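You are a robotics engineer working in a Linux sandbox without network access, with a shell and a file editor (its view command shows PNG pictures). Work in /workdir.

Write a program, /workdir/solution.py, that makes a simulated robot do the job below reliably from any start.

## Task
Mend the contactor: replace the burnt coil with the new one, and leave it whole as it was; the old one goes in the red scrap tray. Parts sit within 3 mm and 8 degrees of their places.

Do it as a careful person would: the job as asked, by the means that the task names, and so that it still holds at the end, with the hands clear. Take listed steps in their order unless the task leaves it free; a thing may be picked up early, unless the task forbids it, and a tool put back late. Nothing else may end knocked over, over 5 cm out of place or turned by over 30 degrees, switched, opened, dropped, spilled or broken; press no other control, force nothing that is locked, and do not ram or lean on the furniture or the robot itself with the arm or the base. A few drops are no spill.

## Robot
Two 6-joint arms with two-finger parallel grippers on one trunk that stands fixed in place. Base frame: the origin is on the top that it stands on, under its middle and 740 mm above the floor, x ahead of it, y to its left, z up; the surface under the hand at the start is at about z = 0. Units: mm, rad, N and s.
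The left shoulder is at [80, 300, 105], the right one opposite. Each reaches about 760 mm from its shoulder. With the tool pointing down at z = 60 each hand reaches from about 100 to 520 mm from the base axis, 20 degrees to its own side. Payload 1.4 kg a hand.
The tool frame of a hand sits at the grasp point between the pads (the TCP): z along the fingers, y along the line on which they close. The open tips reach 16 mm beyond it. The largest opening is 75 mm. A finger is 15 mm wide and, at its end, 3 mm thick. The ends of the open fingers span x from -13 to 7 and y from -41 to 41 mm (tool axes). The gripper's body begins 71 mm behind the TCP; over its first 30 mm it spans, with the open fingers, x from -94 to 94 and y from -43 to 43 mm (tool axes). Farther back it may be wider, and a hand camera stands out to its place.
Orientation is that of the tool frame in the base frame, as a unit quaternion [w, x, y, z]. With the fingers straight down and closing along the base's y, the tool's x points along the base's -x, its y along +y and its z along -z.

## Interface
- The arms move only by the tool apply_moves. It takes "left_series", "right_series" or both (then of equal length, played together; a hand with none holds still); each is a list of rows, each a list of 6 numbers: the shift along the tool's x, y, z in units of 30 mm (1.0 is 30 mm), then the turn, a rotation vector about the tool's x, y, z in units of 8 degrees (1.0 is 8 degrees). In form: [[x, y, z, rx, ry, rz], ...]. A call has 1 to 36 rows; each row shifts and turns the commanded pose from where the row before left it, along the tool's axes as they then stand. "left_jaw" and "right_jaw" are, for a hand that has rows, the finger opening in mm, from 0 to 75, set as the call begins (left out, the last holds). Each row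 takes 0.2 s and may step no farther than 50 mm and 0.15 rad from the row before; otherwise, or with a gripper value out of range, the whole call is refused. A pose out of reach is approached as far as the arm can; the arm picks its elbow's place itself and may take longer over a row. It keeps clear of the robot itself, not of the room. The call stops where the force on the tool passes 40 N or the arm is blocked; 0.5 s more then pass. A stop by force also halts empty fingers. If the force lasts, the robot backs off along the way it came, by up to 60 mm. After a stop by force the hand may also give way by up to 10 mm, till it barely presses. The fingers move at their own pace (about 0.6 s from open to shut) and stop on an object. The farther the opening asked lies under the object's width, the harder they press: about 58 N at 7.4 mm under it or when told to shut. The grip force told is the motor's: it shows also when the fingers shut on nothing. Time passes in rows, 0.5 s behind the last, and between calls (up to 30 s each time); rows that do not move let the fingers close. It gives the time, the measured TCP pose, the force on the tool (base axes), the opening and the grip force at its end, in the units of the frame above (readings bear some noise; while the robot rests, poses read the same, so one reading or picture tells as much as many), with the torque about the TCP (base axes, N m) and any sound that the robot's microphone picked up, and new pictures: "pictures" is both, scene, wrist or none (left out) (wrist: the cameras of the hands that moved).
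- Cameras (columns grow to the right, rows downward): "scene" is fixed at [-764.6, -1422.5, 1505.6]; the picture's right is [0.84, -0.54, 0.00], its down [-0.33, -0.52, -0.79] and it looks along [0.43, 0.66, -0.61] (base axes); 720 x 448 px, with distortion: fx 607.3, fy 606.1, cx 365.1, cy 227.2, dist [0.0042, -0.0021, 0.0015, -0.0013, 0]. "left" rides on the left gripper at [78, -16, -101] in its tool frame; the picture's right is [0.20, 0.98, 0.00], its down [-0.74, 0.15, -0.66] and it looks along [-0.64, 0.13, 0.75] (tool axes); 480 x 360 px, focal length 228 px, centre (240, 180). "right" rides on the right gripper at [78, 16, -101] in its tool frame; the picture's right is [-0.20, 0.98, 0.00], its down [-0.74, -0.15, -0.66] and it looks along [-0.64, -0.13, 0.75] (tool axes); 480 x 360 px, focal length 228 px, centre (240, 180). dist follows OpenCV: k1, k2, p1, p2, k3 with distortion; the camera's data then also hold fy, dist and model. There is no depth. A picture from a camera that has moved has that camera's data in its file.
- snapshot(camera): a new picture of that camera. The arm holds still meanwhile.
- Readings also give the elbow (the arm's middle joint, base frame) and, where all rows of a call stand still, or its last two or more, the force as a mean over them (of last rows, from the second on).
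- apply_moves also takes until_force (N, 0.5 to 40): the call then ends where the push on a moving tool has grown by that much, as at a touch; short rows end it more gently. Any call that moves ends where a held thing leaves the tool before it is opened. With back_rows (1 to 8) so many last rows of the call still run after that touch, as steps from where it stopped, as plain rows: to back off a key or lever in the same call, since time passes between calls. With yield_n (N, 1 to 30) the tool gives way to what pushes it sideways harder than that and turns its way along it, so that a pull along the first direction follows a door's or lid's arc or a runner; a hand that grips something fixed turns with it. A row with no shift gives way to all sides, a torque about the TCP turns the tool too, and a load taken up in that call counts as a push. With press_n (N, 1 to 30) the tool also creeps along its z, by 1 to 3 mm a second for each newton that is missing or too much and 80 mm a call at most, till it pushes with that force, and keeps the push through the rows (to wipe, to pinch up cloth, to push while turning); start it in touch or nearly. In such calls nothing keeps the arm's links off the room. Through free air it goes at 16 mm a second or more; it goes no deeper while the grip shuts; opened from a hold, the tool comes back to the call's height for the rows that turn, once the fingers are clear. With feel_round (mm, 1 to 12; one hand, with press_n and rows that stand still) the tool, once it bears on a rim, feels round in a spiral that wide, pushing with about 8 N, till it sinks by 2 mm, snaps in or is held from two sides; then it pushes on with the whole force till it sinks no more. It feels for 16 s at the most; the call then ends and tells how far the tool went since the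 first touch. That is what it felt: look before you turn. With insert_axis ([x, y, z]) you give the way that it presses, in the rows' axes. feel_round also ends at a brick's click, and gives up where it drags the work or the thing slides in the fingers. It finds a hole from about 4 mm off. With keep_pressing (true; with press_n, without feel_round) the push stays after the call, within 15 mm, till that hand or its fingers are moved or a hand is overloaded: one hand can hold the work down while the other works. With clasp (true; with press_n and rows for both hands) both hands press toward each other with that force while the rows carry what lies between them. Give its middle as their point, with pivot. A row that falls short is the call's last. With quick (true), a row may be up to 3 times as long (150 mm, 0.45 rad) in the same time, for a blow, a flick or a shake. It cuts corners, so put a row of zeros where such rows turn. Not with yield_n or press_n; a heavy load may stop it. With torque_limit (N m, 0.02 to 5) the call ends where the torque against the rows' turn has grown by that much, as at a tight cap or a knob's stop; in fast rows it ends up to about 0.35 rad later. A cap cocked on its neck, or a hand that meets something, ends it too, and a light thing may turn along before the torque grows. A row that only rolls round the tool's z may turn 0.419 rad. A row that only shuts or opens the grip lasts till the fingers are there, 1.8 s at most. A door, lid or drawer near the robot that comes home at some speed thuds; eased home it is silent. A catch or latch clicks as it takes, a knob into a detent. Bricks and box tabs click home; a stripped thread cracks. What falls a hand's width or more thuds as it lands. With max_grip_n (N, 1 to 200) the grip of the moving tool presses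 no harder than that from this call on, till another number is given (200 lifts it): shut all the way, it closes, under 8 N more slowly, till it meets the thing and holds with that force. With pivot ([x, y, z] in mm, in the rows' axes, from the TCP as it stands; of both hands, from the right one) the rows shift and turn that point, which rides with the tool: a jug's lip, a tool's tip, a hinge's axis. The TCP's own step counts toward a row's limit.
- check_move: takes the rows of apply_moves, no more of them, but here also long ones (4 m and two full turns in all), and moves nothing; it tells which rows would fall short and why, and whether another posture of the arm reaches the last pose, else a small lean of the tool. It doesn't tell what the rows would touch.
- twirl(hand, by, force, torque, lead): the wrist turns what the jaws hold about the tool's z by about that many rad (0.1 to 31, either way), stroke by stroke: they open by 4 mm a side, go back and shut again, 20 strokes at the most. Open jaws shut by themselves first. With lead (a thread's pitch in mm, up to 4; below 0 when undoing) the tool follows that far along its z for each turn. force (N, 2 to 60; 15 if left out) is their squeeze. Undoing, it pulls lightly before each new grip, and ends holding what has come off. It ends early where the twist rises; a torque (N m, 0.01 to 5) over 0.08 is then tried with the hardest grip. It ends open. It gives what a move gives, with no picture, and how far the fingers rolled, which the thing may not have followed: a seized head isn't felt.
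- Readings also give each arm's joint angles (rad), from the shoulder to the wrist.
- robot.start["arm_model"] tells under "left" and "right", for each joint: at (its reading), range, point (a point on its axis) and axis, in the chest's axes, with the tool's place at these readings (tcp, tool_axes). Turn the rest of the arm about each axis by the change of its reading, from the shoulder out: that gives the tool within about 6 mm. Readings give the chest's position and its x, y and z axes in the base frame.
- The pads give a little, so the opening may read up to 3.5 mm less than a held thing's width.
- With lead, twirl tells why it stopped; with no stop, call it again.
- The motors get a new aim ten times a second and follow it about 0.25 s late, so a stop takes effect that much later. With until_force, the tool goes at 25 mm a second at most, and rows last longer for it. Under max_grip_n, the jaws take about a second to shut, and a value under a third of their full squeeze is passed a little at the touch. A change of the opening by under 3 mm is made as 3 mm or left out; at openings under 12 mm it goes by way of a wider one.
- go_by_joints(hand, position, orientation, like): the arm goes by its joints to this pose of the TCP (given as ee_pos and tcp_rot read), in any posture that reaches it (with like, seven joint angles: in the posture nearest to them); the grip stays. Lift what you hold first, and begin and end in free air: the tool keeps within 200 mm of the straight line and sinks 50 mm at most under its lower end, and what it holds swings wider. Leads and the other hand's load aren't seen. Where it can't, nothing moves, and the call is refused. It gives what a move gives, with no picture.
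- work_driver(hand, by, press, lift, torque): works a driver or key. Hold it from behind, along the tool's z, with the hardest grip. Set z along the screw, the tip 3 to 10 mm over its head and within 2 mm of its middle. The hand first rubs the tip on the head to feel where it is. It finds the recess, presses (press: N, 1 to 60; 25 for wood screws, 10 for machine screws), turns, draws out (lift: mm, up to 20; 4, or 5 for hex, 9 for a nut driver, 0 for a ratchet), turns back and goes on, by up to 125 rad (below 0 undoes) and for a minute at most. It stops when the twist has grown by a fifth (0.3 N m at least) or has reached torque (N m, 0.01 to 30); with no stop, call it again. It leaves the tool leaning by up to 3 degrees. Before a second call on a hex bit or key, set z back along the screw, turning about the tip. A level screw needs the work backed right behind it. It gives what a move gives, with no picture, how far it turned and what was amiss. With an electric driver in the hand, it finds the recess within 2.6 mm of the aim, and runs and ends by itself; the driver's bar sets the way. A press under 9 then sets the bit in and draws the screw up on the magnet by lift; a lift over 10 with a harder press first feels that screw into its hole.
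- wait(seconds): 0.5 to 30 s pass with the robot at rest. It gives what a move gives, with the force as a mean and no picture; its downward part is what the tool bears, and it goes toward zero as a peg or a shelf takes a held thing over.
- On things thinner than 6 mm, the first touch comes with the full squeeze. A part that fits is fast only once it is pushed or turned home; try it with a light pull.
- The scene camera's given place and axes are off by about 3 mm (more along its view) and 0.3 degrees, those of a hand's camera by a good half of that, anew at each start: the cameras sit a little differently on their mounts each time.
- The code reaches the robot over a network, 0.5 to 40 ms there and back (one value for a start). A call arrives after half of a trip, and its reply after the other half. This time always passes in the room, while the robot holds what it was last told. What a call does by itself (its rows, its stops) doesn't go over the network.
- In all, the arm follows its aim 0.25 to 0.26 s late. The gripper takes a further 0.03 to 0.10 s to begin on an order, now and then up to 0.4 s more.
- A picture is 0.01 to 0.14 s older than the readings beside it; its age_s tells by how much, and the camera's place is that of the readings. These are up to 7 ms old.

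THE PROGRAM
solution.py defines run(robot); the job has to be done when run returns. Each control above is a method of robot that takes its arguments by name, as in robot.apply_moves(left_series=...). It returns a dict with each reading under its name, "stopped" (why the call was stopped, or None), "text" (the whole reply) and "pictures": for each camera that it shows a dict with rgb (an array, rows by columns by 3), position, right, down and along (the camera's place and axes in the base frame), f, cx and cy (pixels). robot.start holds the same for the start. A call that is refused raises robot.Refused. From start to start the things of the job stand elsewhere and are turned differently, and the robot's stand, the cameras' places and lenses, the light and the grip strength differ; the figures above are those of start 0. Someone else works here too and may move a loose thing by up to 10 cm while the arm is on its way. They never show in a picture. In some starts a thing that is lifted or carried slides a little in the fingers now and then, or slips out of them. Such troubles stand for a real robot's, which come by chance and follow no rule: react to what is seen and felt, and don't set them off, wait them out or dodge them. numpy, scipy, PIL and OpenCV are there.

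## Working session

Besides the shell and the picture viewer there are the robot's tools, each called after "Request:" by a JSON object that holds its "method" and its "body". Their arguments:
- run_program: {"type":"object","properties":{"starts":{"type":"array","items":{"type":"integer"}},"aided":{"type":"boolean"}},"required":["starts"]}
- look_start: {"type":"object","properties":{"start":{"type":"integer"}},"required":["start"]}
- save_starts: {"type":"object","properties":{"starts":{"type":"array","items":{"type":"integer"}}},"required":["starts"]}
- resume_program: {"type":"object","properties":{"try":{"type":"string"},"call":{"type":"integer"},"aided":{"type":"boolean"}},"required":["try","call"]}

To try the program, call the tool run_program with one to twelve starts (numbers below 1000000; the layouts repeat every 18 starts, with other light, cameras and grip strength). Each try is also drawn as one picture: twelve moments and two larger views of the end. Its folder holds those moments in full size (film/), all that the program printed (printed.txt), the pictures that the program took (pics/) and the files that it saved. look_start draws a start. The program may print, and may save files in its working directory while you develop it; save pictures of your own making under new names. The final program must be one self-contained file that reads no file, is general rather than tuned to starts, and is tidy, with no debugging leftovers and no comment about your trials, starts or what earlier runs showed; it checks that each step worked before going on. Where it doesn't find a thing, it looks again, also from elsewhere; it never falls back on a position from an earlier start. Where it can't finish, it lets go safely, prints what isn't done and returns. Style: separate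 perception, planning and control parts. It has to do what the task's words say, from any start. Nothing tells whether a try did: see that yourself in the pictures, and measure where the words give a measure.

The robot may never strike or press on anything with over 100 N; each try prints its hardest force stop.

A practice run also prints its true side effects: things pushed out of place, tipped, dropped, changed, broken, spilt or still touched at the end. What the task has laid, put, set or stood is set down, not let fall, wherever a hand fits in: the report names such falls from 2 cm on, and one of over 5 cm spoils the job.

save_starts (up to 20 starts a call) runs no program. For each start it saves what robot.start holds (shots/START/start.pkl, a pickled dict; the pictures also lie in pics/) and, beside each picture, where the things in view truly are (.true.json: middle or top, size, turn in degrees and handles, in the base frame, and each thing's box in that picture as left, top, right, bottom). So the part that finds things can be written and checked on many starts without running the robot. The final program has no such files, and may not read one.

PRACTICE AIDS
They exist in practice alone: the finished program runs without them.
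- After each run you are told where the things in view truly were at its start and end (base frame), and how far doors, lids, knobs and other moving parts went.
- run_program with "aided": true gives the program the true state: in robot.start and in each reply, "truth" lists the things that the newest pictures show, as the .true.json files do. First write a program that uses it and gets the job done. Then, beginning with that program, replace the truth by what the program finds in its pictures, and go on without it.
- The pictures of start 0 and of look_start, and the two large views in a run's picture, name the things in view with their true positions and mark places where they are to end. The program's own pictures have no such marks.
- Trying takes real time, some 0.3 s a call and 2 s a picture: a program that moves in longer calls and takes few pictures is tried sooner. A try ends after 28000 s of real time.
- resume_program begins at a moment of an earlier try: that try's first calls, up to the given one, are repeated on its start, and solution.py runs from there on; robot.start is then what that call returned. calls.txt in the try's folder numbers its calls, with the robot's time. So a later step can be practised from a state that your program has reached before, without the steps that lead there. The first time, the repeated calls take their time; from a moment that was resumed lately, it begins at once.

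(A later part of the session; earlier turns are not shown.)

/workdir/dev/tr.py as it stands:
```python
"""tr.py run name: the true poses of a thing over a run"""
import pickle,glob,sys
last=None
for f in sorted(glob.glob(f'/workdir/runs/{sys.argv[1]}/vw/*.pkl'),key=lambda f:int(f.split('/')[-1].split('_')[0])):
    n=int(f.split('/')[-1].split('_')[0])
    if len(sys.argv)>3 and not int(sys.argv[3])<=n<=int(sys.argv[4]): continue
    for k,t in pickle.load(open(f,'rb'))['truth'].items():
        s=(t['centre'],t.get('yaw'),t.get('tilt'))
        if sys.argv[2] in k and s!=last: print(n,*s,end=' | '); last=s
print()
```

```bash
cd /workdir/dev; for n in cover carrier armature "new coil"; do echo "== $n"; python tr.py 028_start76 "$n" 440 1000 | cut -c1-2600; done
```

```text
== cover
447 [378.0, 192.0, 44.0] -120.0 0 | 580 [235.0, 820.0, 33.0] -90.0 0 | 583 [378.0, 192.0, 44.0] -120.0 0 | 601 [235.0, 820.0, 33.0] -90.0 0 | 611 [378.0, 192.0, 44.0] -120.0 0 | 611 [235.0, 820.0, 33.0] -90.0 0 | 615 [378.0, 192.0, 44.0] -120.0 0 | 621 [235.0, 820.0, 33.0] -90.0 0 | 625 [378.0, 192.0, 44.0] -120.0 0 | 744 [371.0, 195.0, 71.0] -120.0 1 | 756 [311.0, 109.0, 44.0] -128.0 0 | 784 [309.0, 113.0, 72.0] -128.0 1 | 787 [247.0, -26.0, 166.0] -91.0 1 | 789 [247.0, -101.0, 164.0] -91.0 1 | 794 [248.0, -103.0, 109.0] -90.0 1 | 796 [249.0, -101.0, 115.0] -90.0 1 | 799 [249.0, -100.0, 87.0] -90.0 0 | 801 [249.0, -101.0, 87.0] -90.0 0 | 803 [250.0, -100.0, 87.0] -90.0 1 | 808 [250.0, -100.0, 71.0] -90.0 0 | 829 [250.0, -97.0, 96.0] -91.0 4 | 831 [252.0, -100.0, 93.0] -90.0 1 | 833 [252.0, -100.0, 92.0] -90.0 0 | 838 [251.0, -99.0, 71.0] -91.0 1 | 859 [250.0, -98.0, 94.0] -91.0 3 | 861 [252.0, -99.0, 93.0] -90.0 1 | 863 [252.0, -99.0, 92.0] -90.0 1 | 865 [252.0, -100.0, 93.0] -90.0 1 | 867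 [252.0, -99.0, 91.0] -90.0 1 | 872 [250.0, -100.0, 71.0] -90.0 1 | 893 [250.0, -98.0, 96.0] -90.0 3 | 895 [251.0, -100.0, 90.0] -90.0 1 | 897 [251.0, -97.0, 89.0] -90.0 0 | 899 [251.0, -98.0, 88.0] -90.0 1 | 901 [251.0, -100.0, 90.0] -90.0 1 | 903 [251.0, -101.0, 89.0] -91.0 1 | 905 [251.0, -100.0, 88.0] -90.0 1 | 911 [251.0, -99.0, 72.0] -89.0 2 | 932 [247.0, -96.0, 98.0] -89.0 7 | 934 [253.0, -100.0, 93.0] -90.0 1 | 936 [253.0, -99.0, 93.0] -90.0 1 | 938 [253.0, -98.0, 92.0] -90.0 1 | 940 [253.0, -98.0, 92.0] -89.0 1 | 942 [253.0, -100.0, 92.0] -90.0 1 | 944 [253.0, -98.0, 92.0] -90.0 1 | 950 [250.0, -100.0, 72.0] -90.0 1 | 971 [247.0, -96.0, 100.0] -91.0 7 | 973 [253.0, -99.0, 93.0] -90.0 1 | 975 [252.0, -98.0, 92.0] -90.0 1 | 977 [252.0, -98.0, 92.0] -89.0 1 | 982 [251.0, -100.0, 72.0] -90.0 1 | 
== carrier
447 [309.0, -251.0, 20.0] -91.0 0 | 557 [310.0, -252.0, 50.0] -92.0 1 | 559 [246.0, -108.0, 118.0] -90.0 2 | 561 [249.0, -100.0, 119.0] -90.0 1 | 563 [248.0, -102.0, 102.0] -90.0 1 | 565 [249.0, -101.0, 102.0] -90.0 1 | 571 [252.0, -96.0, 95.0] -90.0 1 | 599 [251.0, -98.0, 124.0] -91.0 3 | 601 [191.0, 76.0, 48.0] -32.0 2 | 611 [193.0, 82.0, 20.0] -32.0 0 | 709 [193.0, 79.0, 49.0] -32.0 0 | 711 [254.0, -100.0, 128.0] -89.0 1 | 713 [251.0, -102.0, 119.0] -91.0 1 | 715 [252.0, -101.0, 104.0] -90.0 1 | 717 [250.0, -100.0, 104.0] -90.0 1 | 721 [251.0, -100.0, 91.0] -90.0 0 | 829 [251.0, -99.0, 91.0] -90.0 0 | 932 [249.0, -99.0, 91.0] -89.0 0 | 934 [249.0, -99.0, 91.0] -90.0 0 | 950 [250.0, -99.0, 91.0] -90.0 0 | 971 [248.0, -99.0, 91.0] -90.0 0 | 973 [249.0, -99.0, 91.0] -90.0 0 | 982 [250.0, -99.0, 91.0] -90.0 0 | 
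== armature
447 [281.0, 80.0, 10.0] 64.0 90 | 465 [284.0, 82.0, 37.0] 168.0 90 | 467 [259.0, 78.0, 38.0] -76.0 88 | 475 [257.0, 78.0, 10.0] 88.0 90 | 492 [253.0, 81.0, 38.0] -35.0 90 | 494 [253.0, 81.0, 33.0] -151.0 18 | 502 [256.0, 77.0, 12.0] -152.0 0 | 521 [256.0, 75.0, 36.0] -152.0 1 | 523 [252.0, -101.0, 95.0] 89.0 1 | 525 [252.0, -101.0, 91.0] 89.0 1 | 527 [249.0, -101.0, 91.0] 90.0 1 | 529 [250.0, -100.0, 79.0] 90.0 0 | 531 [249.0, -101.0, 78.0] 90.0 0 | 533 [250.0, -100.0, 78.0] 90.0 0 | 538 [251.0, -99.0, 67.0] 90.0 0 | 571 [251.0, -97.0, 67.0] 90.0 20 | 599 [251.0, -97.0, 67.0] 90.0 17 | 649 [251.0, -88.0, 93.0] 90.0 17 | 651 [318.0, 44.0, 43.0] 58.0 3 | 659 [316.0, 48.0, 12.0] 58.0 0 | 680 [313.0, 42.0, 36.0] 57.0 2 | 682 [251.0, -102.0, 97.0] 90.0 1 | 684 [249.0, -102.0, 96.0] 89.0 1 | 687 [249.0, -100.0, 78.0] 90.0 2 | 691 [250.0, -101.0, 67.0] 90.0 1 | 695 [250.0, -100.0, 67.0] 90.0 0 | 932 [249.0, -100.0, 67.0] 91.0 0 | 934 [250.0, -100.0, 67.0] 90.0 0 | 971 [249.0, -100.0, 67.0] 90.0 0 | 
== new coil
447 [251.0, -100.0, 46.0] -90.0 0 | 571 [251.0, -99.0, 46.0] -90.0 0 | 649 [250.0, -99.0, 46.0] -90.0 0 | 691 [250.0, -100.0, 46.0] -90.0 0 | 932 [250.0, -99.0, 46.0] -89.0 0 | 934 [250.0, -100.0, 46.0] -89.0 0 | 971 [250.0, -99.0, 46.0] -91.0 0 | 982 [249.0, -99.0, 46.0] -90.0 0 | 
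```

```bash
cd /workdir/dev; sh lg 028_start76 540 760 150 | grep -E "> (bring|fit_in|take)|TROUBLE|sits|plan|PLAN|HEARD" | head -60
```

```text
[542] sits armature True q 0.76 n 126 rel [ 1.54 0.82 -1.7 ] [ 1.2 -0.23 0.38] ERR [ 0.5 -0.4 -2. ] yaw 0.4
[542] > bring contact carrier contactor
[542] > take contact carrier contactor
[542] transfers ['contact carrier', 'contactor'] 9 plans 0.1s
[542] plan cost 2.6 right w36 grip-tilt 20 contactor target [251.41 -96.16 71. ] yaw 2.0 tilt 0.0
[542] plan cost 3.4 right w36 grip-tilt 30 contactor target [251.41 -96.16 71. ] yaw 2.0 tilt 0.0
[557] > fit_in right
[575] sits contact carrier False q 0.75 n 329 rel [2.69 4.29 2.85] [ 1.24 -0.47 -0.2 ] ERR [ 0.5 -0.1 -1.9] yaw -0.2
[575] TROUBLE Trouble('the contact carrier does not show where it should')
[584] > bring contact carrier bench
[584] > take contact carrier bench
[584] transfers ['contact carrier', 'bench'] 8 plans 0.3s
[584] plan cost 3.8 right w36 grip-tilt 15 bench target [191.12 84.31 0. ] yaw 60.0 tilt 0.0
[584] plan cost 4.0 right w36 grip-tilt 15 bench target [281.12 84.31 0. ] yaw 60.0 tilt 0.0
[611] transfers ['armature', 'bench'] 8 plans 0.2s
[611] plan cost 5.2 right w20 grip-tilt 20 bench target [ 311.65 -245.42 0. ] yaw 0.0 tilt 0.0
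[611] plan cost 5.8 right w20 grip-tilt 20 bench target [311.65 54.58 0. ] yaw 30.0 tilt 0.0
[615] sits armature False q 0.44 n 129 rel [1.44 4.22 0.97] [-0.95 0.54 1.67] ERR [0.5 1.4 0.7] yaw 1.7
[615] TROUBLE Trouble('the armature does not show where it should')
[626] > bring armature bench
[626] > take armature bench
[626] transfers ['armature', 'bench'] 8 plans 1.0s
[626] plan cost 17.4 left w20 grip-tilt 12 bench target [311.67 54.89 0. ] yaw -30.0 tilt 0.0
[626] plan cost 17.9 right w20 grip-tilt 18 bench target [ 311.67 -245.11 0. ] yaw 0.0 tilt 0.0
[659] transfers ['new coil', 'bench'] 8 plans 0.4s
[659] plan cost 4.3 right w46 grip-tilt 15 bench target [ 311.68 -245.05 0. ] yaw 60.0 tilt 0.0
[659] plan cost 6.1 right w46 grip-tilt 0 bench target [ 311.68 -245.05 0. ] yaw 30.0 tilt 0.0
[664] sits new coil True q 0.68 n 226 rel [0.51 0.68 0.37] [ 0.07 -0.26 0.07] ERR [ 0.4 -0.3 0.4] yaw 0.1
[665] > bring armature contactor
[665] > take armature contactor
[665] transfers ['armature', 'contactor'] 11 plans 0.2s
[665] plan cost 4.3 right w20 grip-tilt 10 contactor target [251.76 -94.99 55.5 ] yaw 2.0 tilt 0.0
[665] plan cost 4.8 right w20 grip-tilt 5 contactor target [251.76 -94.99 55.5 ] yaw 2.0 tilt 0.0
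[680] > fit_in right
[695] sits armature True q 0.74 n 134 rel [ 0.71 -0.53 -1.18] [ 0.37 -0.17 -0.68] ERR [ 0.7 -0.6 -1.4] yaw -0.7
[695] > bring contact carrier contactor
[695] > take contact carrier contactor
[695] transfers ['contact carrier', 'contactor'] 9 plans 0.2s
[695] plan cost 2.4 right w36 grip-tilt 20 contactor target [251.31 -95.33 71. ] yaw 2.0 tilt 0.0
[695] plan cost 5.4 right w36 grip-tilt 35 contactor target [251.31 -95.33 71. ] yaw 2.0 tilt 0.0
[709] > fit_in right
[725] sits contact carrier True q 0.73 n 327 rel [ 1.87 0.67 -0.82] [ 0.22 -0.32 0.02] ERR [ 0.8 0.6 -1.6] yaw 0.0
[725] > bring cover contactor
[725] > take cover contactor
[725] transfers ['cover', 'contactor'] 1 plans 0.1s
[725] plan cost 8.1 left w58 grip-tilt 40 contactor target [251.57 -95.29 26. ] yaw 2.0 tilt 0.0
[744] > fit_in left
[749] TROUBLE Trouble('the cover slipped out of the fingers')
```

```bash
cd /workdir/dev; sh lg 028_start76 800 832 190
```

```text
[800] move left 4r d=[-3.66 -1.06 -0.83] -> [ 240.1 -116.2 108.1] F[ 0.6 1.4 -3.2] w57.8 g56.1 
[801] view left a=True q=0.85 n=136 innov [-0.34 0.26 -0.08] [-0.52 0.27 -0.24] True mah 2/205 q0=0.87
[801] held cover True q 0.56 n 520 change [ 0.01 -0.01 -0.04] [-0.05 -0.05 0.03] rel [-1.21 -0.36 43.7 ] [ 0.11 -0.26 0.01] ERR [-0.4 0.6 0.7] yaw 0.0
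[802] move left 4r d=[ 0.61 -0.02 -0.22] -> [ 240. -116.2 108.6] F[-0.2 -0.1 -1.2] w57.8 g56.1 
[803] view left a=True q=0.84 n=133 innov [-0.26 0.29 -0.13] [-0.24 0.31 -0.09] True mah 1/203 q0=0.87
[803] held cover True q 0.55 n 520 change [-0.01 0. 0.01] [-0.03 0. 0.01] rel [-0.48 -0.22 44.14] [ 0.18 -0.6 0.06] ERR [-0.9 -0.4 1.2] yaw 0.1
[803] > sink 0 left
[803] > set_down
[803] > feel_down
[804] move left 7r d=[10.94 1.84 10.7 ] -> [ 239.9 -115.5 99.3] F[ 0.1 -1.9 -0.4] w57.8 g55.5 
[805] move left 6r d=[6.82 0.5 8.75] -> [ 240.6 -115.8 91.7] F[-1.3 1.5 0.1] w57.8 g55.6 
[806] move left 4r d=[2.66 0.25 2.97] -> [ 240.5 -116.1 91.6] F[-0.3 1.6 0.2] w57.8 g55.6 
[807] move left 4r d=[2.66 0.25 2.97] -> [ 240.7 -116.3 91.5] F[0.2 0.4 1.5] w57.8 g55.7 
[808] view left a=True q=0.85 n=163 innov [-0.34 0.25 0.25] [ 1.45 0.84 -1.42] True mah 6/205 q0=0.87
[808] held cover True q 0.58 n 521 change [ 0.01 -0.01 0.14] [0.01 0.09 0.04] rel [-0.9 -0.34 28.24] [ 0.12 -0.37 0.03] ERR [-1.2 -0.4 1.3] yaw 0.0
[808] > snap left
[809] move left 4r d=[2.58 0.45 3.03] -> [ 240.8 -116.1 91.4] F[-1.6 -1.2 5.2] w57.8 g55.8 
[810] move left 4r d=[ 3.28 -0.36 2.48] -> [ 240.4 -116.3 91.1] F[-1.4 0.2 6.9] w57.8 g55.7 
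[811] move left 4r d=[3.18 0.34 2.5 ] -> [ 240.3 -116.1 90.8] F[-2.6 0. 8.9] w57.8 g56.0 
[812] move left 4r d=[3.63 0.23 2.11] -> [ 239.8 -116.1 90.7] F[-1.7 0.1 8.4] w57.8 g55.9 
[813] move left 4r d=[3.3 0.28 2.4 ] -> [ 239.6 -116. 90.7] F[-2. -0.9 11.4] w57.8 g55.8 
[814] move left 4r d=[ 3.42 -0.22 2.33] -> [ 239.4 -116. 90.5] F[-2.6 0.7 11.1] w57.8 g56.3 
[815] move left 4r d=[3.62 0.58 2.09] -> [ 239.4 -115.4 90.3] F[-2.4 1.7 13. ] w57.8 g55.8 
[816] move left 4r d=[3.53 1.08 2.12] -> [ 239.6 -115.2 89.8] F[-2. 0.9 14.3] w57.8 g56.5 
[817] move left 4r d=[3.4 0.68 2.28] -> [ 239.5 -115.3 89.4] F[-2.5 2. 15.7] w57.8 g55.9 
[818] move left 4r d=[3.57 1.22 2.08] -> [ 239.6 -114.8 89.3] F[-2.5 2.4 15.6] w57.8 g55.8 
[819] move left 4r d=[3.56 1.42 2.07] -> [ 239.3 -114.8 88.6] F[-3.2 1.5 16.7] w57.8 g56.5 
[820] move left 4r d=[3.84 0.97 1.86] -> [ 239.1 -114.8 88.3] F[-4.4 1.7 17.9] w57.8 g55.8 
[821] move left 4r d=[4.13 1.06 1.59] -> [ 238.8 -114.8 88.1] F[-2.8 1.9 19.4] w57.8 g55.6 
[822] move left 4r d=[3.68 1.17 1.99] -> [ 238.9 -114.7 87.9] F[-5.9 2.4 21.2] w57.8 g56.4 
[823] move left 4r d=[4.12 1.41 1.57] -> [ 238.6 -114.5 87.7] F[-4. 2.2 20.4] w57.8 g56.3 
[824] move left 4r d=[4.12 1.31 1.58] -> [ 238.5 -114.3 87.6] F[-5.1 2.4 21.3] w57.8 g55.9 
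[825] move left 4r d=[4.12 1.41 1.57] -> [ 237.8 -114.3 87.3] F[-5.1 3. 23.7] w57.8 g55.5 
[826] move left 4r d=[4.11 1.71 1.55] -> [ 237.7 -114.1 87.1] F[-6. 2.3 24.9] w57.8 g55.8 
[827] move left 18r d=[-75.2 -19.41 -43.14] -> [ 239.5 -113.1 92.8] F[ 0.1 -1.7 0. ] w57.8 g55.7 
[828] move left 8r d=[-29.9 -4.75 -21.14] -> [ 240.5 -111.5 116.8] F[ 0.2 0.4 -3.4] w57.8 g56.2 
[828] > line_up 19 0.9 left
[829] view left a=True q=0.84 n=119 innov [-0.53 0.38 0.07] [0.59 0.84 1.73] True mah 2/203 q0=0.87
[829] held cover TrueSLID q 0.39 n 493 change [ 0.3 10.52 -1.02] [-2.06 0.19 1.53] rel [-1.47 0.03 52.88] [-3.22 -0.07 -0.68] ERR [-1.5 -0.5 0.8] yaw 0.3
[830] move left 6r d=[ 9.44 0.07 11.99] -> [ 241.6 -115.2 112.5] F[ 0.4 1.4 -2.5] w57.8 g55.8 
[831] view left a=True q=0.84 n=114 innov [-0.35 0.25 -0.1 ] [-0.19 -0.34 -0.13] True mah 1/191 q0=0.85
[831] held cover True q 0.68 n 504 change [-0. -0.02 -0.01] [-0.05 -0.02 0.01] rel [-0.42 -1.24 49.7 ] [-0.57 0.3 0.07] ERR [-2.2 -0.8 0.7] yaw 0.1
[832] move left 4r d=[3.3 1.47 2.42] -> [ 241.5 -115.3 111. ] F[-0.1 3. -1.9] w57.8 g56.9 
```

```bash
cd /workdir/runs; for d in 02[4-8]_start*; do t=$(grep -A3 "transfers \['cover', 'contactor'\]" $d/log.txt | grep "plan cost" | awk 'NR%2==1' | tail -1 | sed -E 's/ +/ /g' | cut -c1-75); s=$(grep -E "HEARD.*(snap|click)" $d/log.txt | tail -1 | sed -E 's/ +/ /g; s/.*F\[/F[/' | cut -c1-50); echo "$d $t | $s"; done
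```

```text
024_start1 [238 t 455.7] plan cost 2.9 left w58 grip-tilt 25 contactor target [298.56  | F[-2.7 -3.1 12.5] w57.6 g57.4 HEARD snap 
024_start11 [250 t 472.4] plan cost 10.6 right w58 grip-tilt 15 contactor target [ 187. | F[-1.4 3.9 12.2] w57.6 g49.1 HEARD snap 
024_start12 [263 t 472.6] plan cost 4.3 right w58 grip-tilt 10 contactor target [203.98 | F[ 2. 1.5 12.4] w57.6 g55.6 HEARD snap 
024_start13 [183 t 339.5] plan cost 4.9 left w58 grip-tilt 25 contactor target [304.01  | F[-4.7 -2.5 16.2] w57.6 g48.6 HEARD snap 
024_start14 [227 t 411.1] plan cost 2.5 right w58 grip-tilt 20 contactor target [282.79 | F[-1.4 -1.7 10.8] w57.8 g56.7 HEARD snap 
024_start16 [201 t 370.9] plan cost 3.8 right w58 grip-tilt 10 contactor target [ 194.3 | F[-0.1 4.3 13.9] w57.8 g52.4 HEARD snap 
024_start2 [559 t 921.1] plan cost 3.8 left w58 grip-tilt 25 contactor target [352.08  | F[-8.9 -1.4 17.1] w57.7 g52.0 HEARD snap 
024_start3 [204 t 372.0] plan cost 2.8 left w58 grip-tilt 25 contactor target [295.42  | F[-4.1 -3.5 16.4] w57.8 g55.9 HEARD snap 
024_start4 [176 t 328.9] plan cost 7.4 left w58 grip-tilt 40 contactor target [253.98  | F[-6.1 -3.1 16.1] w58.0 g56.0 HEARD snap 
024_start7 [182 t 354.8] plan cost 5.4 right w58 grip-tilt 25 contactor target [198.82 | F[-1.7 2.6 14.7] w57.6 g57.3 HEARD snap 
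024_start8 [170 t 309.0] plan cost 1.5 right w58 grip-tilt 15 contactor target [ 257.4 | F[ 0.8 -0.9 10.9] w57.6 g50.5 HEARD snap 
024_start9 [170 t 325.9] plan cost 2.9 left w58 grip-tilt 25 contactor target [305.87  | F[-3.1 -3.4 13.4] w57.7 g56.8 HEARD snap 
025_start0 [258 t 528.1] plan cost 2.9 left w58 grip-tilt 25 contactor target [308.2 5 | F[-1.2 -3.3 12.4] w57.7 g56.5 HEARD snap 
025_start10 [214 t 409.6] plan cost 2.9 left w58 grip-tilt 25 contactor target [297.76  | F[-3.3 -1.2 16.5] w57.6 g50.2 HEARD snap 
025_start15 [332 t 682.5] plan cost 7.4 right w58 grip-tilt 10 contactor target [ 206.9 | F[-0.7 2.4 15. ] w57.8 g55.9 HEARD snap 
025_start17 [261 t 536.8] plan cost 2.2 right w58 grip-tilt 15 contactor target [210.89 | F[-0.8 1. 14.5] w57.7 g56.2 HEARD snap 
025_start2 [220 t 426.2] plan cost 2.4 left w58 grip-tilt 20 contactor target [353.61  | F[-1.6 -2.1 13.7] w57.7 g50.7 HEARD snap 
025_start20 [220 t 441.1] plan cost 2.4 left w58 grip-tilt 20 contactor target [351.44  | F[-3.4 -1.8 14.6] w57.8 g51.3 HEARD snap 
025_start25 [248 t 492.7] plan cost 5.3 right w58 grip-tilt 25 contactor target [200.92 | F[-1.4 3.3 11.7] w57.7 g56.9 HEARD snap 
025_start29 [211 t 412.0] plan cost 10.2 right w58 grip-tilt 15 contactor target [ 186. | F[-1.3 5.8 11.2] w57.8 g49.0 HEARD snap 
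025_start32 [356 t 715.4] plan cost 2.4 right w58 grip-tilt 15 contactor target [282.19 | F[ 0. -1.3 13. ] w57.7 g56.6 HEARD snap 
025_start5  | 
025_start53 [204 t 401.5] plan cost 2.2 right w58 grip-tilt 15 contactor target [210.44 | F[-2.2 1. 15.7] w57.7 g56.4 HEARD snap 
025_start6 [290 t 599.5] plan cost 3.2 left w58 grip-tilt 25 contactor target [313.19  | F[-7.4 -0.4 22.3] w57.8 g53.8 HEARD snap 
026_start19 [367 t 737.4] plan cost 3.3 left w58 grip-tilt 25 contactor target [298.09  | F[-2.2 -1.6 10.7] w57.7 g57.2 HEARD snap 
026_start21 [231 t 456.3] plan cost 2.8 left w58 grip-tilt 25 contactor target [296.56  | F[-3.3 0.5 17.3] w57.7 g55.0 HEARD snap 
026_start22 [680 t1241.6] plan cost 7.8 left w58 grip-tilt 40 contactor target [247.32  | F[-2.7 -1.5 16.9] w57.8 g55.1 HEARD snap 
026_start23 [294 t 591.7] plan cost 3.6 right w58 grip-tilt 20 contactor target [ 306.6 | F[-3.3 3.7 15.7] w57.7 g51.3 HEARD snap 
026_start26  | 
026_start27 [243 t 490.6] plan cost 2.9 left w58 grip-tilt 25 contactor target [304.84  | F[-0.2 -4.2 10.5] w57.7 g57.3 HEARD snap 
026_start30  | 
026_start31  | 
026_start34 [590 t1269.7] plan cost 5.5 right w58 grip-tilt 20 contactor target [ 193.5 | F[-2.2 4.8 14.8] w57.8 g52.1 HEARD snap 
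026_start36 [277 t 544.4] plan cost 3.7 left w58 grip-tilt 25 contactor target [308.22  | F[-1.3 -2.1 12.9] w57.6 g56.3 HEARD snap 
026_start43  | 
026_start50 [356 t 662.3] plan cost 2.5 right w58 grip-tilt 15 contactor target [283.02 | F[ 0. -1.3 13.5] w57.6 g57.0 HEARD snap 
027_start54 [337 t 698.9] plan cost 3.4 left w58 grip-tilt 25 contactor target [310.24  | F[-3.6 -1.6 19. ] w57.7 g56.0 HEARD snap 
027_start55 [302 t 630.0] plan cost 4.5 left w58 grip-tilt 20 contactor target [299.31  | F[-1.5 -4.3 14.6] w57.6 g57.4 HEARD snap 
027_start58 [338 t 728.9] plan cost 7.2 left w58 grip-tilt 40 contactor target [250.76  | F[-2. -4.6 12. ] w57.8 g56.1 HEARD snap 
027_start59 [261 t 565.8] plan cost 4.2 right w58 grip-tilt 20 contactor target [ 306.7 | F[-3.5 0.3 15.7] w57.9 g51.5 HEARD snap 
027_start61 [246 t 555.9] plan cost 6.2 right w58 grip-tilt 25 contactor target [200.35 | F[-2.4 2. 12.7] w57.7 g56.9 HEARD snap 
027_start62 [290 t 600.0] plan cost 2.1 right w58 grip-tilt 25 contactor target [ 257.6 | F[-2.9 -0.3 12.9] w57.7 g51.0 HEARD snap 
027_start65 [266 t 585.2] plan cost 11.5 right w58 grip-tilt 15 contactor target [ 189. | F[-3.6 1.6 15.3] w57.8 g49.4 HEARD snap 
027_start66  | 
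027_start68 [333 t 719.8] plan cost 3.3 right w58 grip-tilt 15 contactor target [282.81 | F[-1.3 -1.5 18.1] w57.8 g59.1 HEARD snap 
027_start69 [291 t 633.1] plan cost 8.2 right w58 grip-tilt 15 contactor target [ 205.4 | F[-1.3 3.7 13.9] w57.6 g56.5 HEARD snap 
027_start70 [502 t1086.7] plan cost 8.4 right w58 grip-tilt 20 contactor target [ 195.0 | F[-3.1 3.5 14.8] w57.6 g53.9 HEARD snap 
027_start71 [264 t 559.2] plan cost 2.5 right w58 grip-tilt 20 contactor target [209.63 | F[-3.1 -1.5 14.8] w57.5 g55.6 HEARD snap 
028_start72 [276 t 606.6] plan cost 3.2 left w58 grip-tilt 25 contactor target [309.15  | F[-1.4 -1.3 15.3] w57.7 g55.5 HEARD snap 
028_start73 [283 t 627.1] plan cost 4.2 left w58 grip-tilt 25 contactor target [299.5 5 | F[-1.6 -1.1 12.2] w57.7 g57.4 HEARD snap 
028_start74 [223 t 472.8] plan cost 3.0 left w58 grip-tilt 25 contactor target [350.83  | F[-3.6 -0.8 13.2] w57.6 g51.3 HEARD snap 
028_start75 [246 t 558.4] plan cost 3.2 left w58 grip-tilt 25 contactor target [296.24  | F[-2.2 -0.4 13. ] w57.8 g55.9 HEARD snap 
028_start76 [1845 t3628.5] plan cost 9.0 left w58 grip-tilt 40 contactor target [251.48 | 
028_start78 [301 t 650.5] plan cost 3.1 left w58 grip-tilt 25 contactor target [313.39  | F[-1.6 -2.2 12.1] w57.8 g53.2 HEARD snap 
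028_start80 [324 t 705.4] plan cost 3.0 right w58 grip-tilt 15 contactor target [ 255.4 | F[ 1.2 -2.2 14.1] w57.8 g51.7 HEARD snap 
028_start81 [215 t 457.2] plan cost 3.0 left w58 grip-tilt 25 contactor target [305.35  | F[-4.9 -2.1 19.9] w57.8 g57.5 HEARD snap 
028_start83 [302 t 700.5] plan cost 10.4 right w58 grip-tilt 15 contactor target [ 187. | F[-2.8 3.3 17.9] w57.7 g49.1 HEARD snap 
028_start84 [378 t 861.0] plan cost 6.8 right w58 grip-tilt 40 contactor target [201.68 | F[-3.3 0.9 15.4] w57.6 g55.4 HEARD snap 
028_start86 [384 t 817.6] plan cost 4.5 right w58 grip-tilt 25 contactor target [280.24 | F[-2. -2.4 15.4] w57.7 g59.2 HEARD snap 
028_start87 [329 t 758.9] plan cost 9.6 right w58 grip-tilt 20 contactor target [ 202.3 | F[-1.7 4.4 14.5] w57.8 g56.4 HEARD snap 
```

```bash
cd /workdir; cat src/1_geometry.py
```

```text
"""Mend the contactor: swap its burnt coil for the new one and scrap the burnt one.

Things are found by matching their models to pictures, and the same pictures
correct the arms' readings. The file has five parts: geometry and models,
perception, planning, control, and the job. Units are mm, rad and N; a pose is
a 4 x 4 matrix, in the base frame unless another is named.
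"""
from collections import namedtuple
from contextlib import suppress
from copy import copy
from functools import cached_property, lru_cache
from itertools import product

import cv2
import numpy as np
from scipy.spatial import ConvexHull, cKDTree
from scipy.spatial.transform import Rotation


class Trouble(Exception):
    """A step did not work out. The weight tells how much of the job's patience that costs."""

    def __init__(self, message, weight=1):
        super().__init__(message)
        self.weight = weight


# =============================================================================
# Geometry and models
# =============================================================================

def rot(vector):
    """Rotation matrices of rotation vectors."""
    return Rotation.from_rotvec(vector).as_matrix()


def rotvec(matrix):
    """Rotation vectors of rotation matrices."""
    return Rotation.from_matrix(matrix).as_rotvec()


def pose(rotation, position):
    """Poses from rotation matrices and positions."""
    out = np.zeros(np.shape(rotation)[:-2] + (4, 4))
    out[..., :3, :3], out[..., :3, 3], out[..., 3, 3] = rotation, position, 1
    return out


def pose_from_axes(axes, position):
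    """The pose whose x, y and z lie nearest to three rounded axes."""
    u, _, v = np.linalg.svd(np.transpose(axes))
    return pose(u @ v, position)


def upright(x=0, y=0, z=0, yaw=0):
    """The poses of things that stand upright."""
    *position, yaw = np.broadcast_arrays(x, y, z, yaw)
    turns = rot(np.outer(yaw, (0, 0, 1))).reshape(yaw.shape + (3, 3))
    return pose(turns, np.stack(position, -1))


def raised(frame, height):
    return upright(z=height) @ frame


def levelled(frame):
    """The nearest pose that stands upright on the bench."""
    return upright(*frame[:2, 3], 0, heading(frame))


def backed(tool, distance):
    """A tool pose drawn back in the plane of its fingers, as straight up as that allows."""
    way = (0, 0, 1) - tool[2, 1] * tool[:3, 1]
    return upright(*distance * way / np.linalg.norm(way)) @ tool


def pointing_down(position, yaw=0, tilt=0):
    """A tool pose with the fingers down, their tips tilted forward along the heading yaw."""
    return pose(rot([0, 0, yaw]) @ rot([0, np.pi - tilt, 0]), position)


def inv(frame):
    return np.linalg.inv(frame)


def apply(frame, points):
    """Points given in a frame, in the frame that its pose is given in."""
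    return points @ np.swapaxes(frame[..., :3, :3], -1, -2) + (
        frame[:3, 3] if frame.ndim == 2 else frame[..., None, :3, 3])


def twisted(frame, twist, centre):
    """A pose turned about a centre by twist[:3] and shifted by twist[3:]."""
    turn = rot(twist[:3])
    return pose(turn, centre - turn @ centre + twist[3:]) @ frame


def twist_between(first, second, centre):
    """The twist about a centre that takes the first pose to the second."""
    change = second @ inv(first)
    return np.r_[rotvec(change[:3, :3]), apply(change, centre) - centre]


def wrap(angle):
    return (angle + np.pi) % (2 * np.pi) - np.pi


def heading(frame):
    return np.arctan2(frame[1, 0], frame[0, 0])


def slant(frame):
    """The angle between a pose's z and straight up."""
    return np.arccos(np.clip(frame[..., 2, 2], -1, 1))


def lie_alike(first, second):
    """Whether two poses have the same side up, for a thing that looks the same turned half round."""
    return max(first[2, :3] @ (second[2, :3] * (way, way, 1)) for way in (-1, 1)) > .95


def rectangle(x0, x1, y0, y1):
    return [(x0, y0), (x1, y0), (x1, y1), (x0, y1)]


def polygon(x, y, radius, sides):
    angles = np.arange(sides) * 2 * np.pi / sides
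    return np.c_[x + radius * np.cos(angles), y + radius * np.sin(angles)]


def cuboid(x0, x1, y0, y1, z0, z1):
    return np.array(list(product((x0, x1), (y0, y1), (z0, z1))), float)


def lattice(low, high, spacing):
    """Points that fill a box, no farther apart than the spacing."""
    lines = [np.linspace(a, b, int(np.ceil((b - a) / spacing)) + 1) for a, b in zip(low, high)]
    return np.array(list(product(*lines)))


def hull_planes(solids):
    """The outward face planes of convex solids, padded to one length."""
    faces = [np.unique(ConvexHull(solid).equations.round(5), axis=0) for solid in solids]
    most = max(map(len, faces))
    return np.array([np.resize(face, (most, 4)) for face in faces], np.float32)


# Typical colour, and the spread of its brightness and of its hue (on a log scale).
MATERIALS = {
    'bench': ((194, 149, 108), .4, .08),
    'plate': ((113, 118, 120), .3, .045),
    'paper': ((200, 189, 172), .3, .04),
    'black': ((58, 55, 53), .5, .05),
    'steel': ((140, 135, 130), .75, .09),
    'grey': ((165, 158, 147), .3, .04),
    'shade': ((105, 102, 95), .45, .04),
    'red': ((128, 48, 35), .35, .15),
    'tray': ((153, 38, 30), .45, .22),
    'copper': ((191, 101, 53), .5, .27),
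    'yellow': ((178, 142, 35), .4, .21),
    'winding': ((135, 65, 25), .4, .2),
    'burnt': ((45, 35, 29), .5, .085),
    'hole': ((19, 15, 13), .6, .085),
    'brass': ((103, 81, 26), .7, .38),
}
# How materials may also look: where they catch the light, or the red glow of the tray.
SHEENS = (('red', (180, 92, 78)), ('tray', (206, 84, 78)), ('copper', (255, 230, 205)),
          ('yellow', (232, 200, 92)), ('burnt', (76, 60, 49)), ('burnt', (29, 13, 11)))
BENCH = 0
GLOSSY = ('steel', 'copper', 'brass')


class Shape:
    """A thing as convex solids of known materials, and the edges that show on it."""

    def __init__(self):
        self.solids, self.materials, self.edges = [], [], []

    def solid(self, material, corners):
        self.solids.append(np.array(corners, float))
        self.materials.append(list(MATERIALS).index(material))

    def line(self, *points):
        self.edges += zip(points, points[1:])

    def loop(self, points):
        self.line(*points, points[0])

    def prism(self, material, outline, z0, z1, show='top sides foot'):
        low, high = ([(x, y, z) for x, y in outline] for z in (z0, z1))
        self.solid(material, low + high)
        if 'top' in show:
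            self.loop(high)
        if 'foot' in show:
            self.loop(low)
        if 'sides' in show:
            self.edges += zip(low, high)

    def box(self, material, x0, x1, y0, y1, z0, z1, show='top sides foot'):
        self.prism(material, rectangle(x0, x1, y0, y1), z0, z1, show)

    def patch(self, material, x0, x1, y0, y1, z):
        self.box(material, x0, x1, y0, y1, z - .5, z + .05, 'top')

    def rod(self, start, end, radius):
        along = np.subtract(end, start) / np.linalg.norm(np.subtract(end, start))
        ring = polygon(0, 0, radius, 8) @ np.linalg.svd(along[None])[2][1:]
        self.solid('black', np.r_[ring + start, ring + end])

    def include(self, other, height, with_edges):
        """Add another shape that sits at some height in this one."""
        self.solids += [solid + (0, 0, height) for solid in other.solids]
        self.materials += list(other.materials)
        if with_edges:
            self.edges += list(other.edges + (0, 0, height))

    def finish(self, bulk=None, mass_height=0, hollow=None):
        """Close the shape. Its bulk is the coarse outline that a hand keeps clear of."""
        self.edges = np.array(self.edges, float).reshape(-1, 2, 3)
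        self.materials = np.array(self.materials)
        self.planes = hull_planes(self.solids)
        self.corners = np.vstack(self.solids)
        self.low, self.high = self.corners.min(0), self.corners.max(0)
        self.centre, self.size = (self.low + self.high) / 2, (self.high - self.low).max()
        self.bulk = hull_planes(bulk or [cuboid(*np.c_[self.low, self.high].ravel())])
        self.mass_centre, self.hollow = np.array([0, 0, mass_height]), hollow
        return self

    @cached_property
    def skin(self):
        """Points all over a shape that is made of boxes."""
        points = []
        for solid in self.solids:
            low, high = solid.min(0), solid.max(0)
            filling = lattice(low, high, 3 + self.size / 16)
            points += list(filling[((filling == low) | (filling == high)).any(1)])
        points = np.unique(np.round(points, 1), axis=0)
        if self.hollow is not None:
            planes = hull_planes([self.hollow])[0]
            points = points[(points @ planes[:, :3].T + planes[:, 3]).max(1) > 0]
        return points

    def levels(self, frame):
        """The heights of its lowest and its highest point at a pose."""
        heights = apply(frame, self.corners)[:, 2]
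        return heights.min(), heights.max()

    def resting(self, turn):
        """The pose, turned so, in which it touches the bench with its middle over the origin."""
        frame = pose(turn, -turn @ self.centre)
        return raised(frame, -self.levels(frame)[0])

    def tipping(self, stance, axis):
        """How far it can be leaned from a stance about an axis, and still drop back, but not far."""
        angles = np.arange(0, 1.6, .03)
        ups = (rot(np.outer(angles, axis)) @ stance[:3, :3])[:, 2]
        heights = ((self.mass_centre - self.corners) @ ups.T).max(0)
        return angles[np.argmax((np.diff(heights, append=0) < 0) | (heights > heights[0] + 16))]

    @cached_property
    def stances(self):
        """The poses about the origin in which it rests firmly on the bench, upright first."""
        downs = np.unique((50 * hull_planes([self.corners])[0, :, :3]).round(), axis=0)
        turns = [Rotation.align_vectors((0, 0, -1), down)[0].as_matrix()
                 for down in sorted(downs, key=lambda down: down[2])]
        return [stance for stance in map(self.resting, turns) if min(
            self.tipping(stance, way * axis) for way in (-1, 1) for axis in np.eye(3)[:2]) > .05]

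    @property
    def distinct_stances(self):
        """Those stances that differ for a shape that looks the same turned half round."""
        return np.array([stance for stance in self.stances if stance[2, :2].sum() > -.1])

    def settled(self, frame, level):
        """The pose that it drops into from one in which it touches a level surface."""
        up = max((stance[2, :3] for stance in self.stances), key=lambda up: up @ frame[2, :3])
        turn = Rotation.align_vectors((0, 0, 1), frame[:3, :3] @ up)[0].as_rotvec()
        corners = apply(frame, self.corners)
        rest = twisted(frame, np.r_[turn, 0, 0, 0], corners[corners[:, 2].argmin()])
        return raised(rest, level - self.levels(rest)[0])


# Each model has its origin under its middle. The contactor's parts are long in x.

def cover_shape():
    shape = Shape()
    shape.box('grey', -50, 50, -29, 29, 0, 72.3)
    shape.box('shade', -46, 46, -26.3, 26.3, -.02, 1, 'foot')
    shape.box('black', -22, 22, -22.4, 22.4, 72.3, 88.1)
    for x, (y0, y1) in product((-50.05, 50.05), ((-24, -12), (-6, 6), (12, 24))):
        shape.box('black', .98 * x, x, y0, y1, 50, 64.2, '')
        shape.loop([(x, y, z) for y, z in rectangle(y0, y1, 50, 64.2)])
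    hollow = np.r_[cuboid(-47, 47, -27, 27, -1, 1.1), cuboid(-20, 20, -20, 20, 0, 80)]
    return shape.finish(mass_height=49, hollow=hollow)


def carrier_shape():
    shape = Shape()
    shape.box('red', -34, 34, -18, 18, 0, 18.6)
    shape.box('copper', -5, 5, -5, 5, 18.6, 38.5, 'top sides')
    for y in (-12, 0, 12):
        shape.box('copper', -31.2, 31.2, y - 3.6, y + 3.6, 18.6, 19.8, 'top')
    return shape.finish(mass_height=11)


def armature_shape():
    shape = Shape()
    shape.box('steel', -29.2, 29.2, -9.85, 9.85, 9.3, 22.5, 'top sides')
    shape.box('steel', -7, 7, -9.85, 9.85, 0, 9.3, 'sides foot')
    for side in (-1, 1):
        shape.box('steel', side * 29.2, side * 44, -7.1, 7.1, 9.3, 11.2, 'top')
        shape.box('steel', side * 20.7, side * 29.2, -9.85, 9.85, 0, 9.3, 'sides foot')
        shape.loop([(x, y, 9.3) for x, y in rectangle(side * 7, side * 20.7, -9.85, 9.85)])
    return shape.finish(mass_height=13)


def coil_shape(burnt):
    """A bobbin with two pads. On the new one, the winding shows on both sides of the tape."""
    shape = Shape()
    if burnt:
        shape.box('burnt', -19, 19, -23.1, 23.1, 0, 30.1)
    else:
        shape.box('yellow', -19, 19, -23.1, 23.1, 0, 3, 'foot')
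        shape.box('winding', -18.4, 18.4, -22.5, 22.5, 3, 27, '')
        shape.box('yellow', -18.6, 18.6, -22.7, 22.7, 6, 24.2)
        shape.box('yellow', -19, 19, -23.1, 23.1, 27, 30.1, 'top foot')
    shape.box('hole' if burnt else 'brass', -8.6, 8.6, -11.2, 11.2, -.02, 30.15, 'top foot')
    for side in (-1, 1):
        shape.patch('brass', -5.8, 5.8, side * 14, side * 21, 30.1)
    return shape.finish(mass_height=15)


def tray_shape():
    """A bin with a low front wall, which bears a label."""
    shape = Shape()
    shape.box('tray', -75, 75, -60, 60, 0, 3, 'foot')
    shape.box('tray', 73, 75, -60, 60, 3, 40, '')
    shape.box('tray', -75, -72, -60, 60, 3, 23.5, '')
    shape.box('paper', -75.05, -74, -50, 50, 3, 19.5, '')
    shape.loop([(-75.05, y, z) for y, z in rectangle(-50, 50, 3, 19.5)])
    shape.line((-75, -60, 23.5), (-75, 60, 23.5))
    shape.line((75, -60, 40), (75, 60, 40))
    for y in (-60, 60):
        shape.box('tray', -75, 75, y - 2 * np.sign(y), y, 3, 40, '')
        shape.line((-75, y, 0), (-75, y, 40), (75, y, 40), (75, y, 0))
    return shape.finish(shape.solids[1:])


def carton_shape():
    shape = Shape()
    shape.box('paper', -55, 55, -40, 40, 0, 50)
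    return shape.finish()


def leaflet_shape():
    """A leaning card on a flat foot, with the boldest of its illustrations."""
    shape = Shape()
    for material, relief, outline in (
            ('paper', 0, rectangle(-210, 210, 5, 267)),
            ('black', .5, rectangle(-171, -80, 16, 106)),
            ('black', .5, ((197, 175), (157, 202), (106, 184), (145, 158))),
            ('black', .5, ((95, 46), (59, 64), (-8, 74), (-44, 60), (18, 19))),
            ('yellow', .5, rectangle(29, 73, 166, 195))):
        face = [(z * .566 - 100 - relief, y, z) for y, z in outline]
        shape.solid(material, face + [(x + 3, y, z) for x, y, z in face])
        shape.loop(face)
    shape.box('paper', -90, 96, -210, 210, 0, 3, 'top')
    return shape.finish([np.vstack(shape.solids)])


# seat: height of its foot in the contactor; grip: height of the usual grasp point over its foot;
# gates: heights over the seat at which it is lined up on its way in; faces: pairs of flat faces
# to close on, the usual pair first, each as (the axis across them, their distance, their middle).
Part = namedtuple('Part', 'shape seat grip gates faces')
COIL_FACES = (('y', 46, (0, 0, 15)), ('x', 38, (0, 0, 15)), ('z', 30, (0, 0, 15)))
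PARTS = {
    'cover': Part(cover_shape(), 26, 54, (98, 47, 19), (
        ('y', 58, (0, 0, 45)), ('y', 58, (-25, 0, 36)), ('y', 58, (25, 0, 36)), ('x', 44, (0, 0, 80)))),
    'contact carrier': Part(carrier_shape(), 71, 20.5, (26, 12), (
        ('y', 36, (0, 0, 9)), ('x', 68, (0, 0, 9)), ('x', 10, (0, 0, 30)), ('y', 10, (0, 0, 30)),
        ('z', 20, (-21, 0, 10)), ('z', 20, (21, 0, 10)))),
    'armature': Part(armature_shape(), 55.5, 24, (26, 10), (
        ('y', 20, (0, 0, 15)), ('x', 58, (0, 0, 17)), ('x', 58, (0, 0, 3)), ('z', 23, (0, 0, 11.5)))),
    'burnt coil': Part(coil_shape(burnt=True), 31, 22, (46, 26), COIL_FACES),
    'new coil': Part(coil_shape(burnt=False), 31, 22, (46, 26), COIL_FACES),
}
SHAPES = {'scrap tray': tray_shape(), 'leaflet': leaflet_shape(), 'carton': carton_shape(),
          **{name: part.shape for name, part in PARTS.items()}}
# Two parts look much the same upside down, but for dark streaks across one face: whether that is
# the top face, at which x they may run, and their least mean contrast.
STREAKS = {'new coil': (True, (-13.7, 13.7), .04), 'armature': (False, range(-22, 23, 2), .028)}
SCENERY = {'leaflet': 3.5, 'carton': 18}   # things that are not handled, and their slack
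TRAY_FLOOR = 3
MENDED = ('new coil', 'armature', 'contact carrier', 'cover')


@lru_cache
def contactor_shape(seated):
    """The base on its plate with the named parts in it. Only fixed edges count."""
    shape = Shape()
    shape.box('plate', -83.9, 83.9, -74, 74, 0, 8.5, 'top foot')
    shape.patch('paper', -82.3, -72.3, -56, 56, 8.6)
    shape.box('black', -49.8, 49.8, -29, 29, 8.5, 25.1)
    shape.box('black', -47, 47, -26, 26, 25.1, 30, '')
    shape.box('steel', -5.6, 5.6, -8.6, 8.6, 31, 52.5, 'top')
    for i in (-1, 1):
        shape.box('steel', i * 21.1, i * 29.2, -10, 10, 31, 51.5, 'top sides')
        shape.prism('steel', polygon(i * 38, 0, 5.5, 8), 31, 64.4, 'top')
        for j in (-1, 1):
            shape.prism('steel', polygon(i * 76.1, j * 66.3, 5, 8), 8.5, 11.2, 'top')
            shape.box('steel', i * 23.2, i * 37, j * 29, j * 44.6, 8.5, 12.3, '')
            shape.line(*[(i * x, j * y, 12.3)
                         for x, y in ((23.2, 31), (23.2, 44.6), (37, 44.6), (37, 31))])
    for name in seated:
        shape.include(PARTS[name].shape, PARTS[name].seat, name == 'cover')
    top = max(solid[:, 2].max() for solid in shape.solids)
    return shape.finish([cuboid(-84, 84, -74, 74, 0, 12), cuboid(-50, 50, -29, 29, 0, top)])


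# Sections of a finger, from the tip back: z, x of its far side, y of its inner and outer side.
FINGER = ((16, -2, 0, 2), (-13, -28, 0, 7), (-50, -58, 2, 24), (-72, -58, 2, 27))


@lru_cache
def gripper_shape(opening):
    """The gripper in the tool frame."""
    shape = Shape()
    for side in (-1, 1):
        sections = [[(x, side * (opening / 2 + y), z) for x in (far, 7) for y in (inner, outer)]
                    for z, far, inner, outer in FINGER]
        for first, second in zip(sections, sections[1:]):
            shape.solid('black', first + second)
    shape.box('black', -90, 8, -46, 46, -101, -64, '')
    return shape.finish(shape.solids)


def rods_shape(rods, boxes=()):
    """A piece of the robot: round rods, each given by its ends and its radius, and boxes."""
    shape = Shape()
    for rod in rods:
        shape.rod(*rod)
    for box in boxes:
        shape.box('black', *box, '')
    return shape.finish(shape.solids)


MAST = rods_shape([((0, 0, 0), (0, 0, 50), 47), ((0, 0, 50), (0, 0, 90), 36),
                   ((0, 0, 85), (-165, 0, 541), 21), ((-165, 0, 541), (-165, 0, 660), 23),
                   ((-121, -68, 661), (-121, 68, 661), 36)])
FEET = rods_shape([((60, y, 0), (60, y, 130), 55) for y in (-300, 300)],
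                  [(24, 96, y - 100, y + 100, 0, 35) for y in (-300, 300)])

# A shape at a pose, and by how much it may reach beyond its model.
Body = namedtuple('Body', 'shape pose slack', defaults=(np.eye(4), 1.))

HANDS = {'left': 1, 'right': -1}
JOINTS = [0, 1, 3, 4, 5, 6]


class Kinematics:
    """One arm's joints and tool pose. Every method also takes arrays of postures or poses."""

    def __init__(self, start, side):
        model, chest = start['arm_model'][side], np.array(start['chest position'])
        self.home, self.limits, points, axes = (
            np.array(model[key], float)[JOINTS] for key in ('at', 'range', 'point', 'axis'))
        self.points = points + chest
        self.axes = axes / np.linalg.norm(axes, axis=1, keepdims=True)
        self.home_tool = pose_from_axes(model['tool_axes'], model['tcp'] + chest)
        self.foot = self.points[0] * (1, 1, 0)

    def chain(self, joints):
        """The tool pose, and a point and the direction of each joint's axis."""
        turn = rot((self.axes * (joints - self.home)[..., None]).reshape(-1, 3))
        turn = turn.reshape(np.shape(joints) + (3, 3))
        links = pose(turn, self.points - (turn @ self.points[..., None])[..., 0])
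        for i in range(1, 6):
            links[..., i, :, :] = links[..., i - 1, :, :] @ links[..., i, :, :]
        points = (links[..., :3, :3] @ self.points[..., None])[..., 0] + links[..., :3, 3]
        axes = (links[..., :3, :3] @ self.axes[..., None])[..., 0]
        return links[..., 5, :, :] @ self.home_tool, points, axes

    def tool(self, joints):
        return self.chain(joints)[0]

    def solve(self, target):
        """The joints for a tool pose, and their room to the limits (negative: out of reach)."""
        targets = target.reshape(-1, 4, 4)
        joints = np.tile(self.home, (len(targets), 1))
        joints[:, 0] = self.axes[0, 2] * np.arctan2(*(targets[:, :3, 3] - self.foot)[:, 1::-1].T)
        todo = np.arange(len(targets))
        for _ in range(25):
            tool, points, axes = self.chain(joints[todo])
            turn = rotvec(targets[todo, :3, :3] @ tool[:, :3, :3].transpose(0, 2, 1))
            error = np.c_[targets[todo, :3, 3] - tool[:, :3, 3], 200 * turn]
            effect = np.concatenate([np.cross(axes, tool[:, None, :3, 3] - points), 200 * axes], 2)
            step = np.linalg.solve(effect @ effect.transpose(0, 2, 1) + 25 * np.eye(6),
                                   effect @ error[..., None])[..., 0]
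            joints[todo] += step / np.maximum(1, 2 * np.abs(step).max(1, keepdims=True))
            todo = todo[np.linalg.norm(error, axis=1) > .1]
            if not len(todo):
                break
        joints = wrap(joints)
        room = self.room(joints)
        room[todo] = -1
        return joints.reshape(target.shape[:-2] + (6,)), room.reshape(target.shape[:-2])

    def room(self, joints):
        return np.minimum(joints - self.limits[:, 0], self.limits[:, 1] - joints).min(-1)

    def links(self, joints):
        """The arm from its foot to the gripper, as one shape."""
        tool, (_, shoulder, elbow, wrist, _, _), _ = self.chain(joints)
        return rods_shape([(self.foot, shoulder + (0, 0, 30), 45),
                           (shoulder, elbow + .15 * (elbow - shoulder), 43),
                           (elbow + .15 * (elbow - wrist), wrist + .12 * (wrist - elbow), 46),
                           (wrist, apply(tool, np.array([-44, 0, -90])), 45),
                           (*apply(tool, np.array([[0, 0, -115], [98, 0, -105]])), 24)])
```

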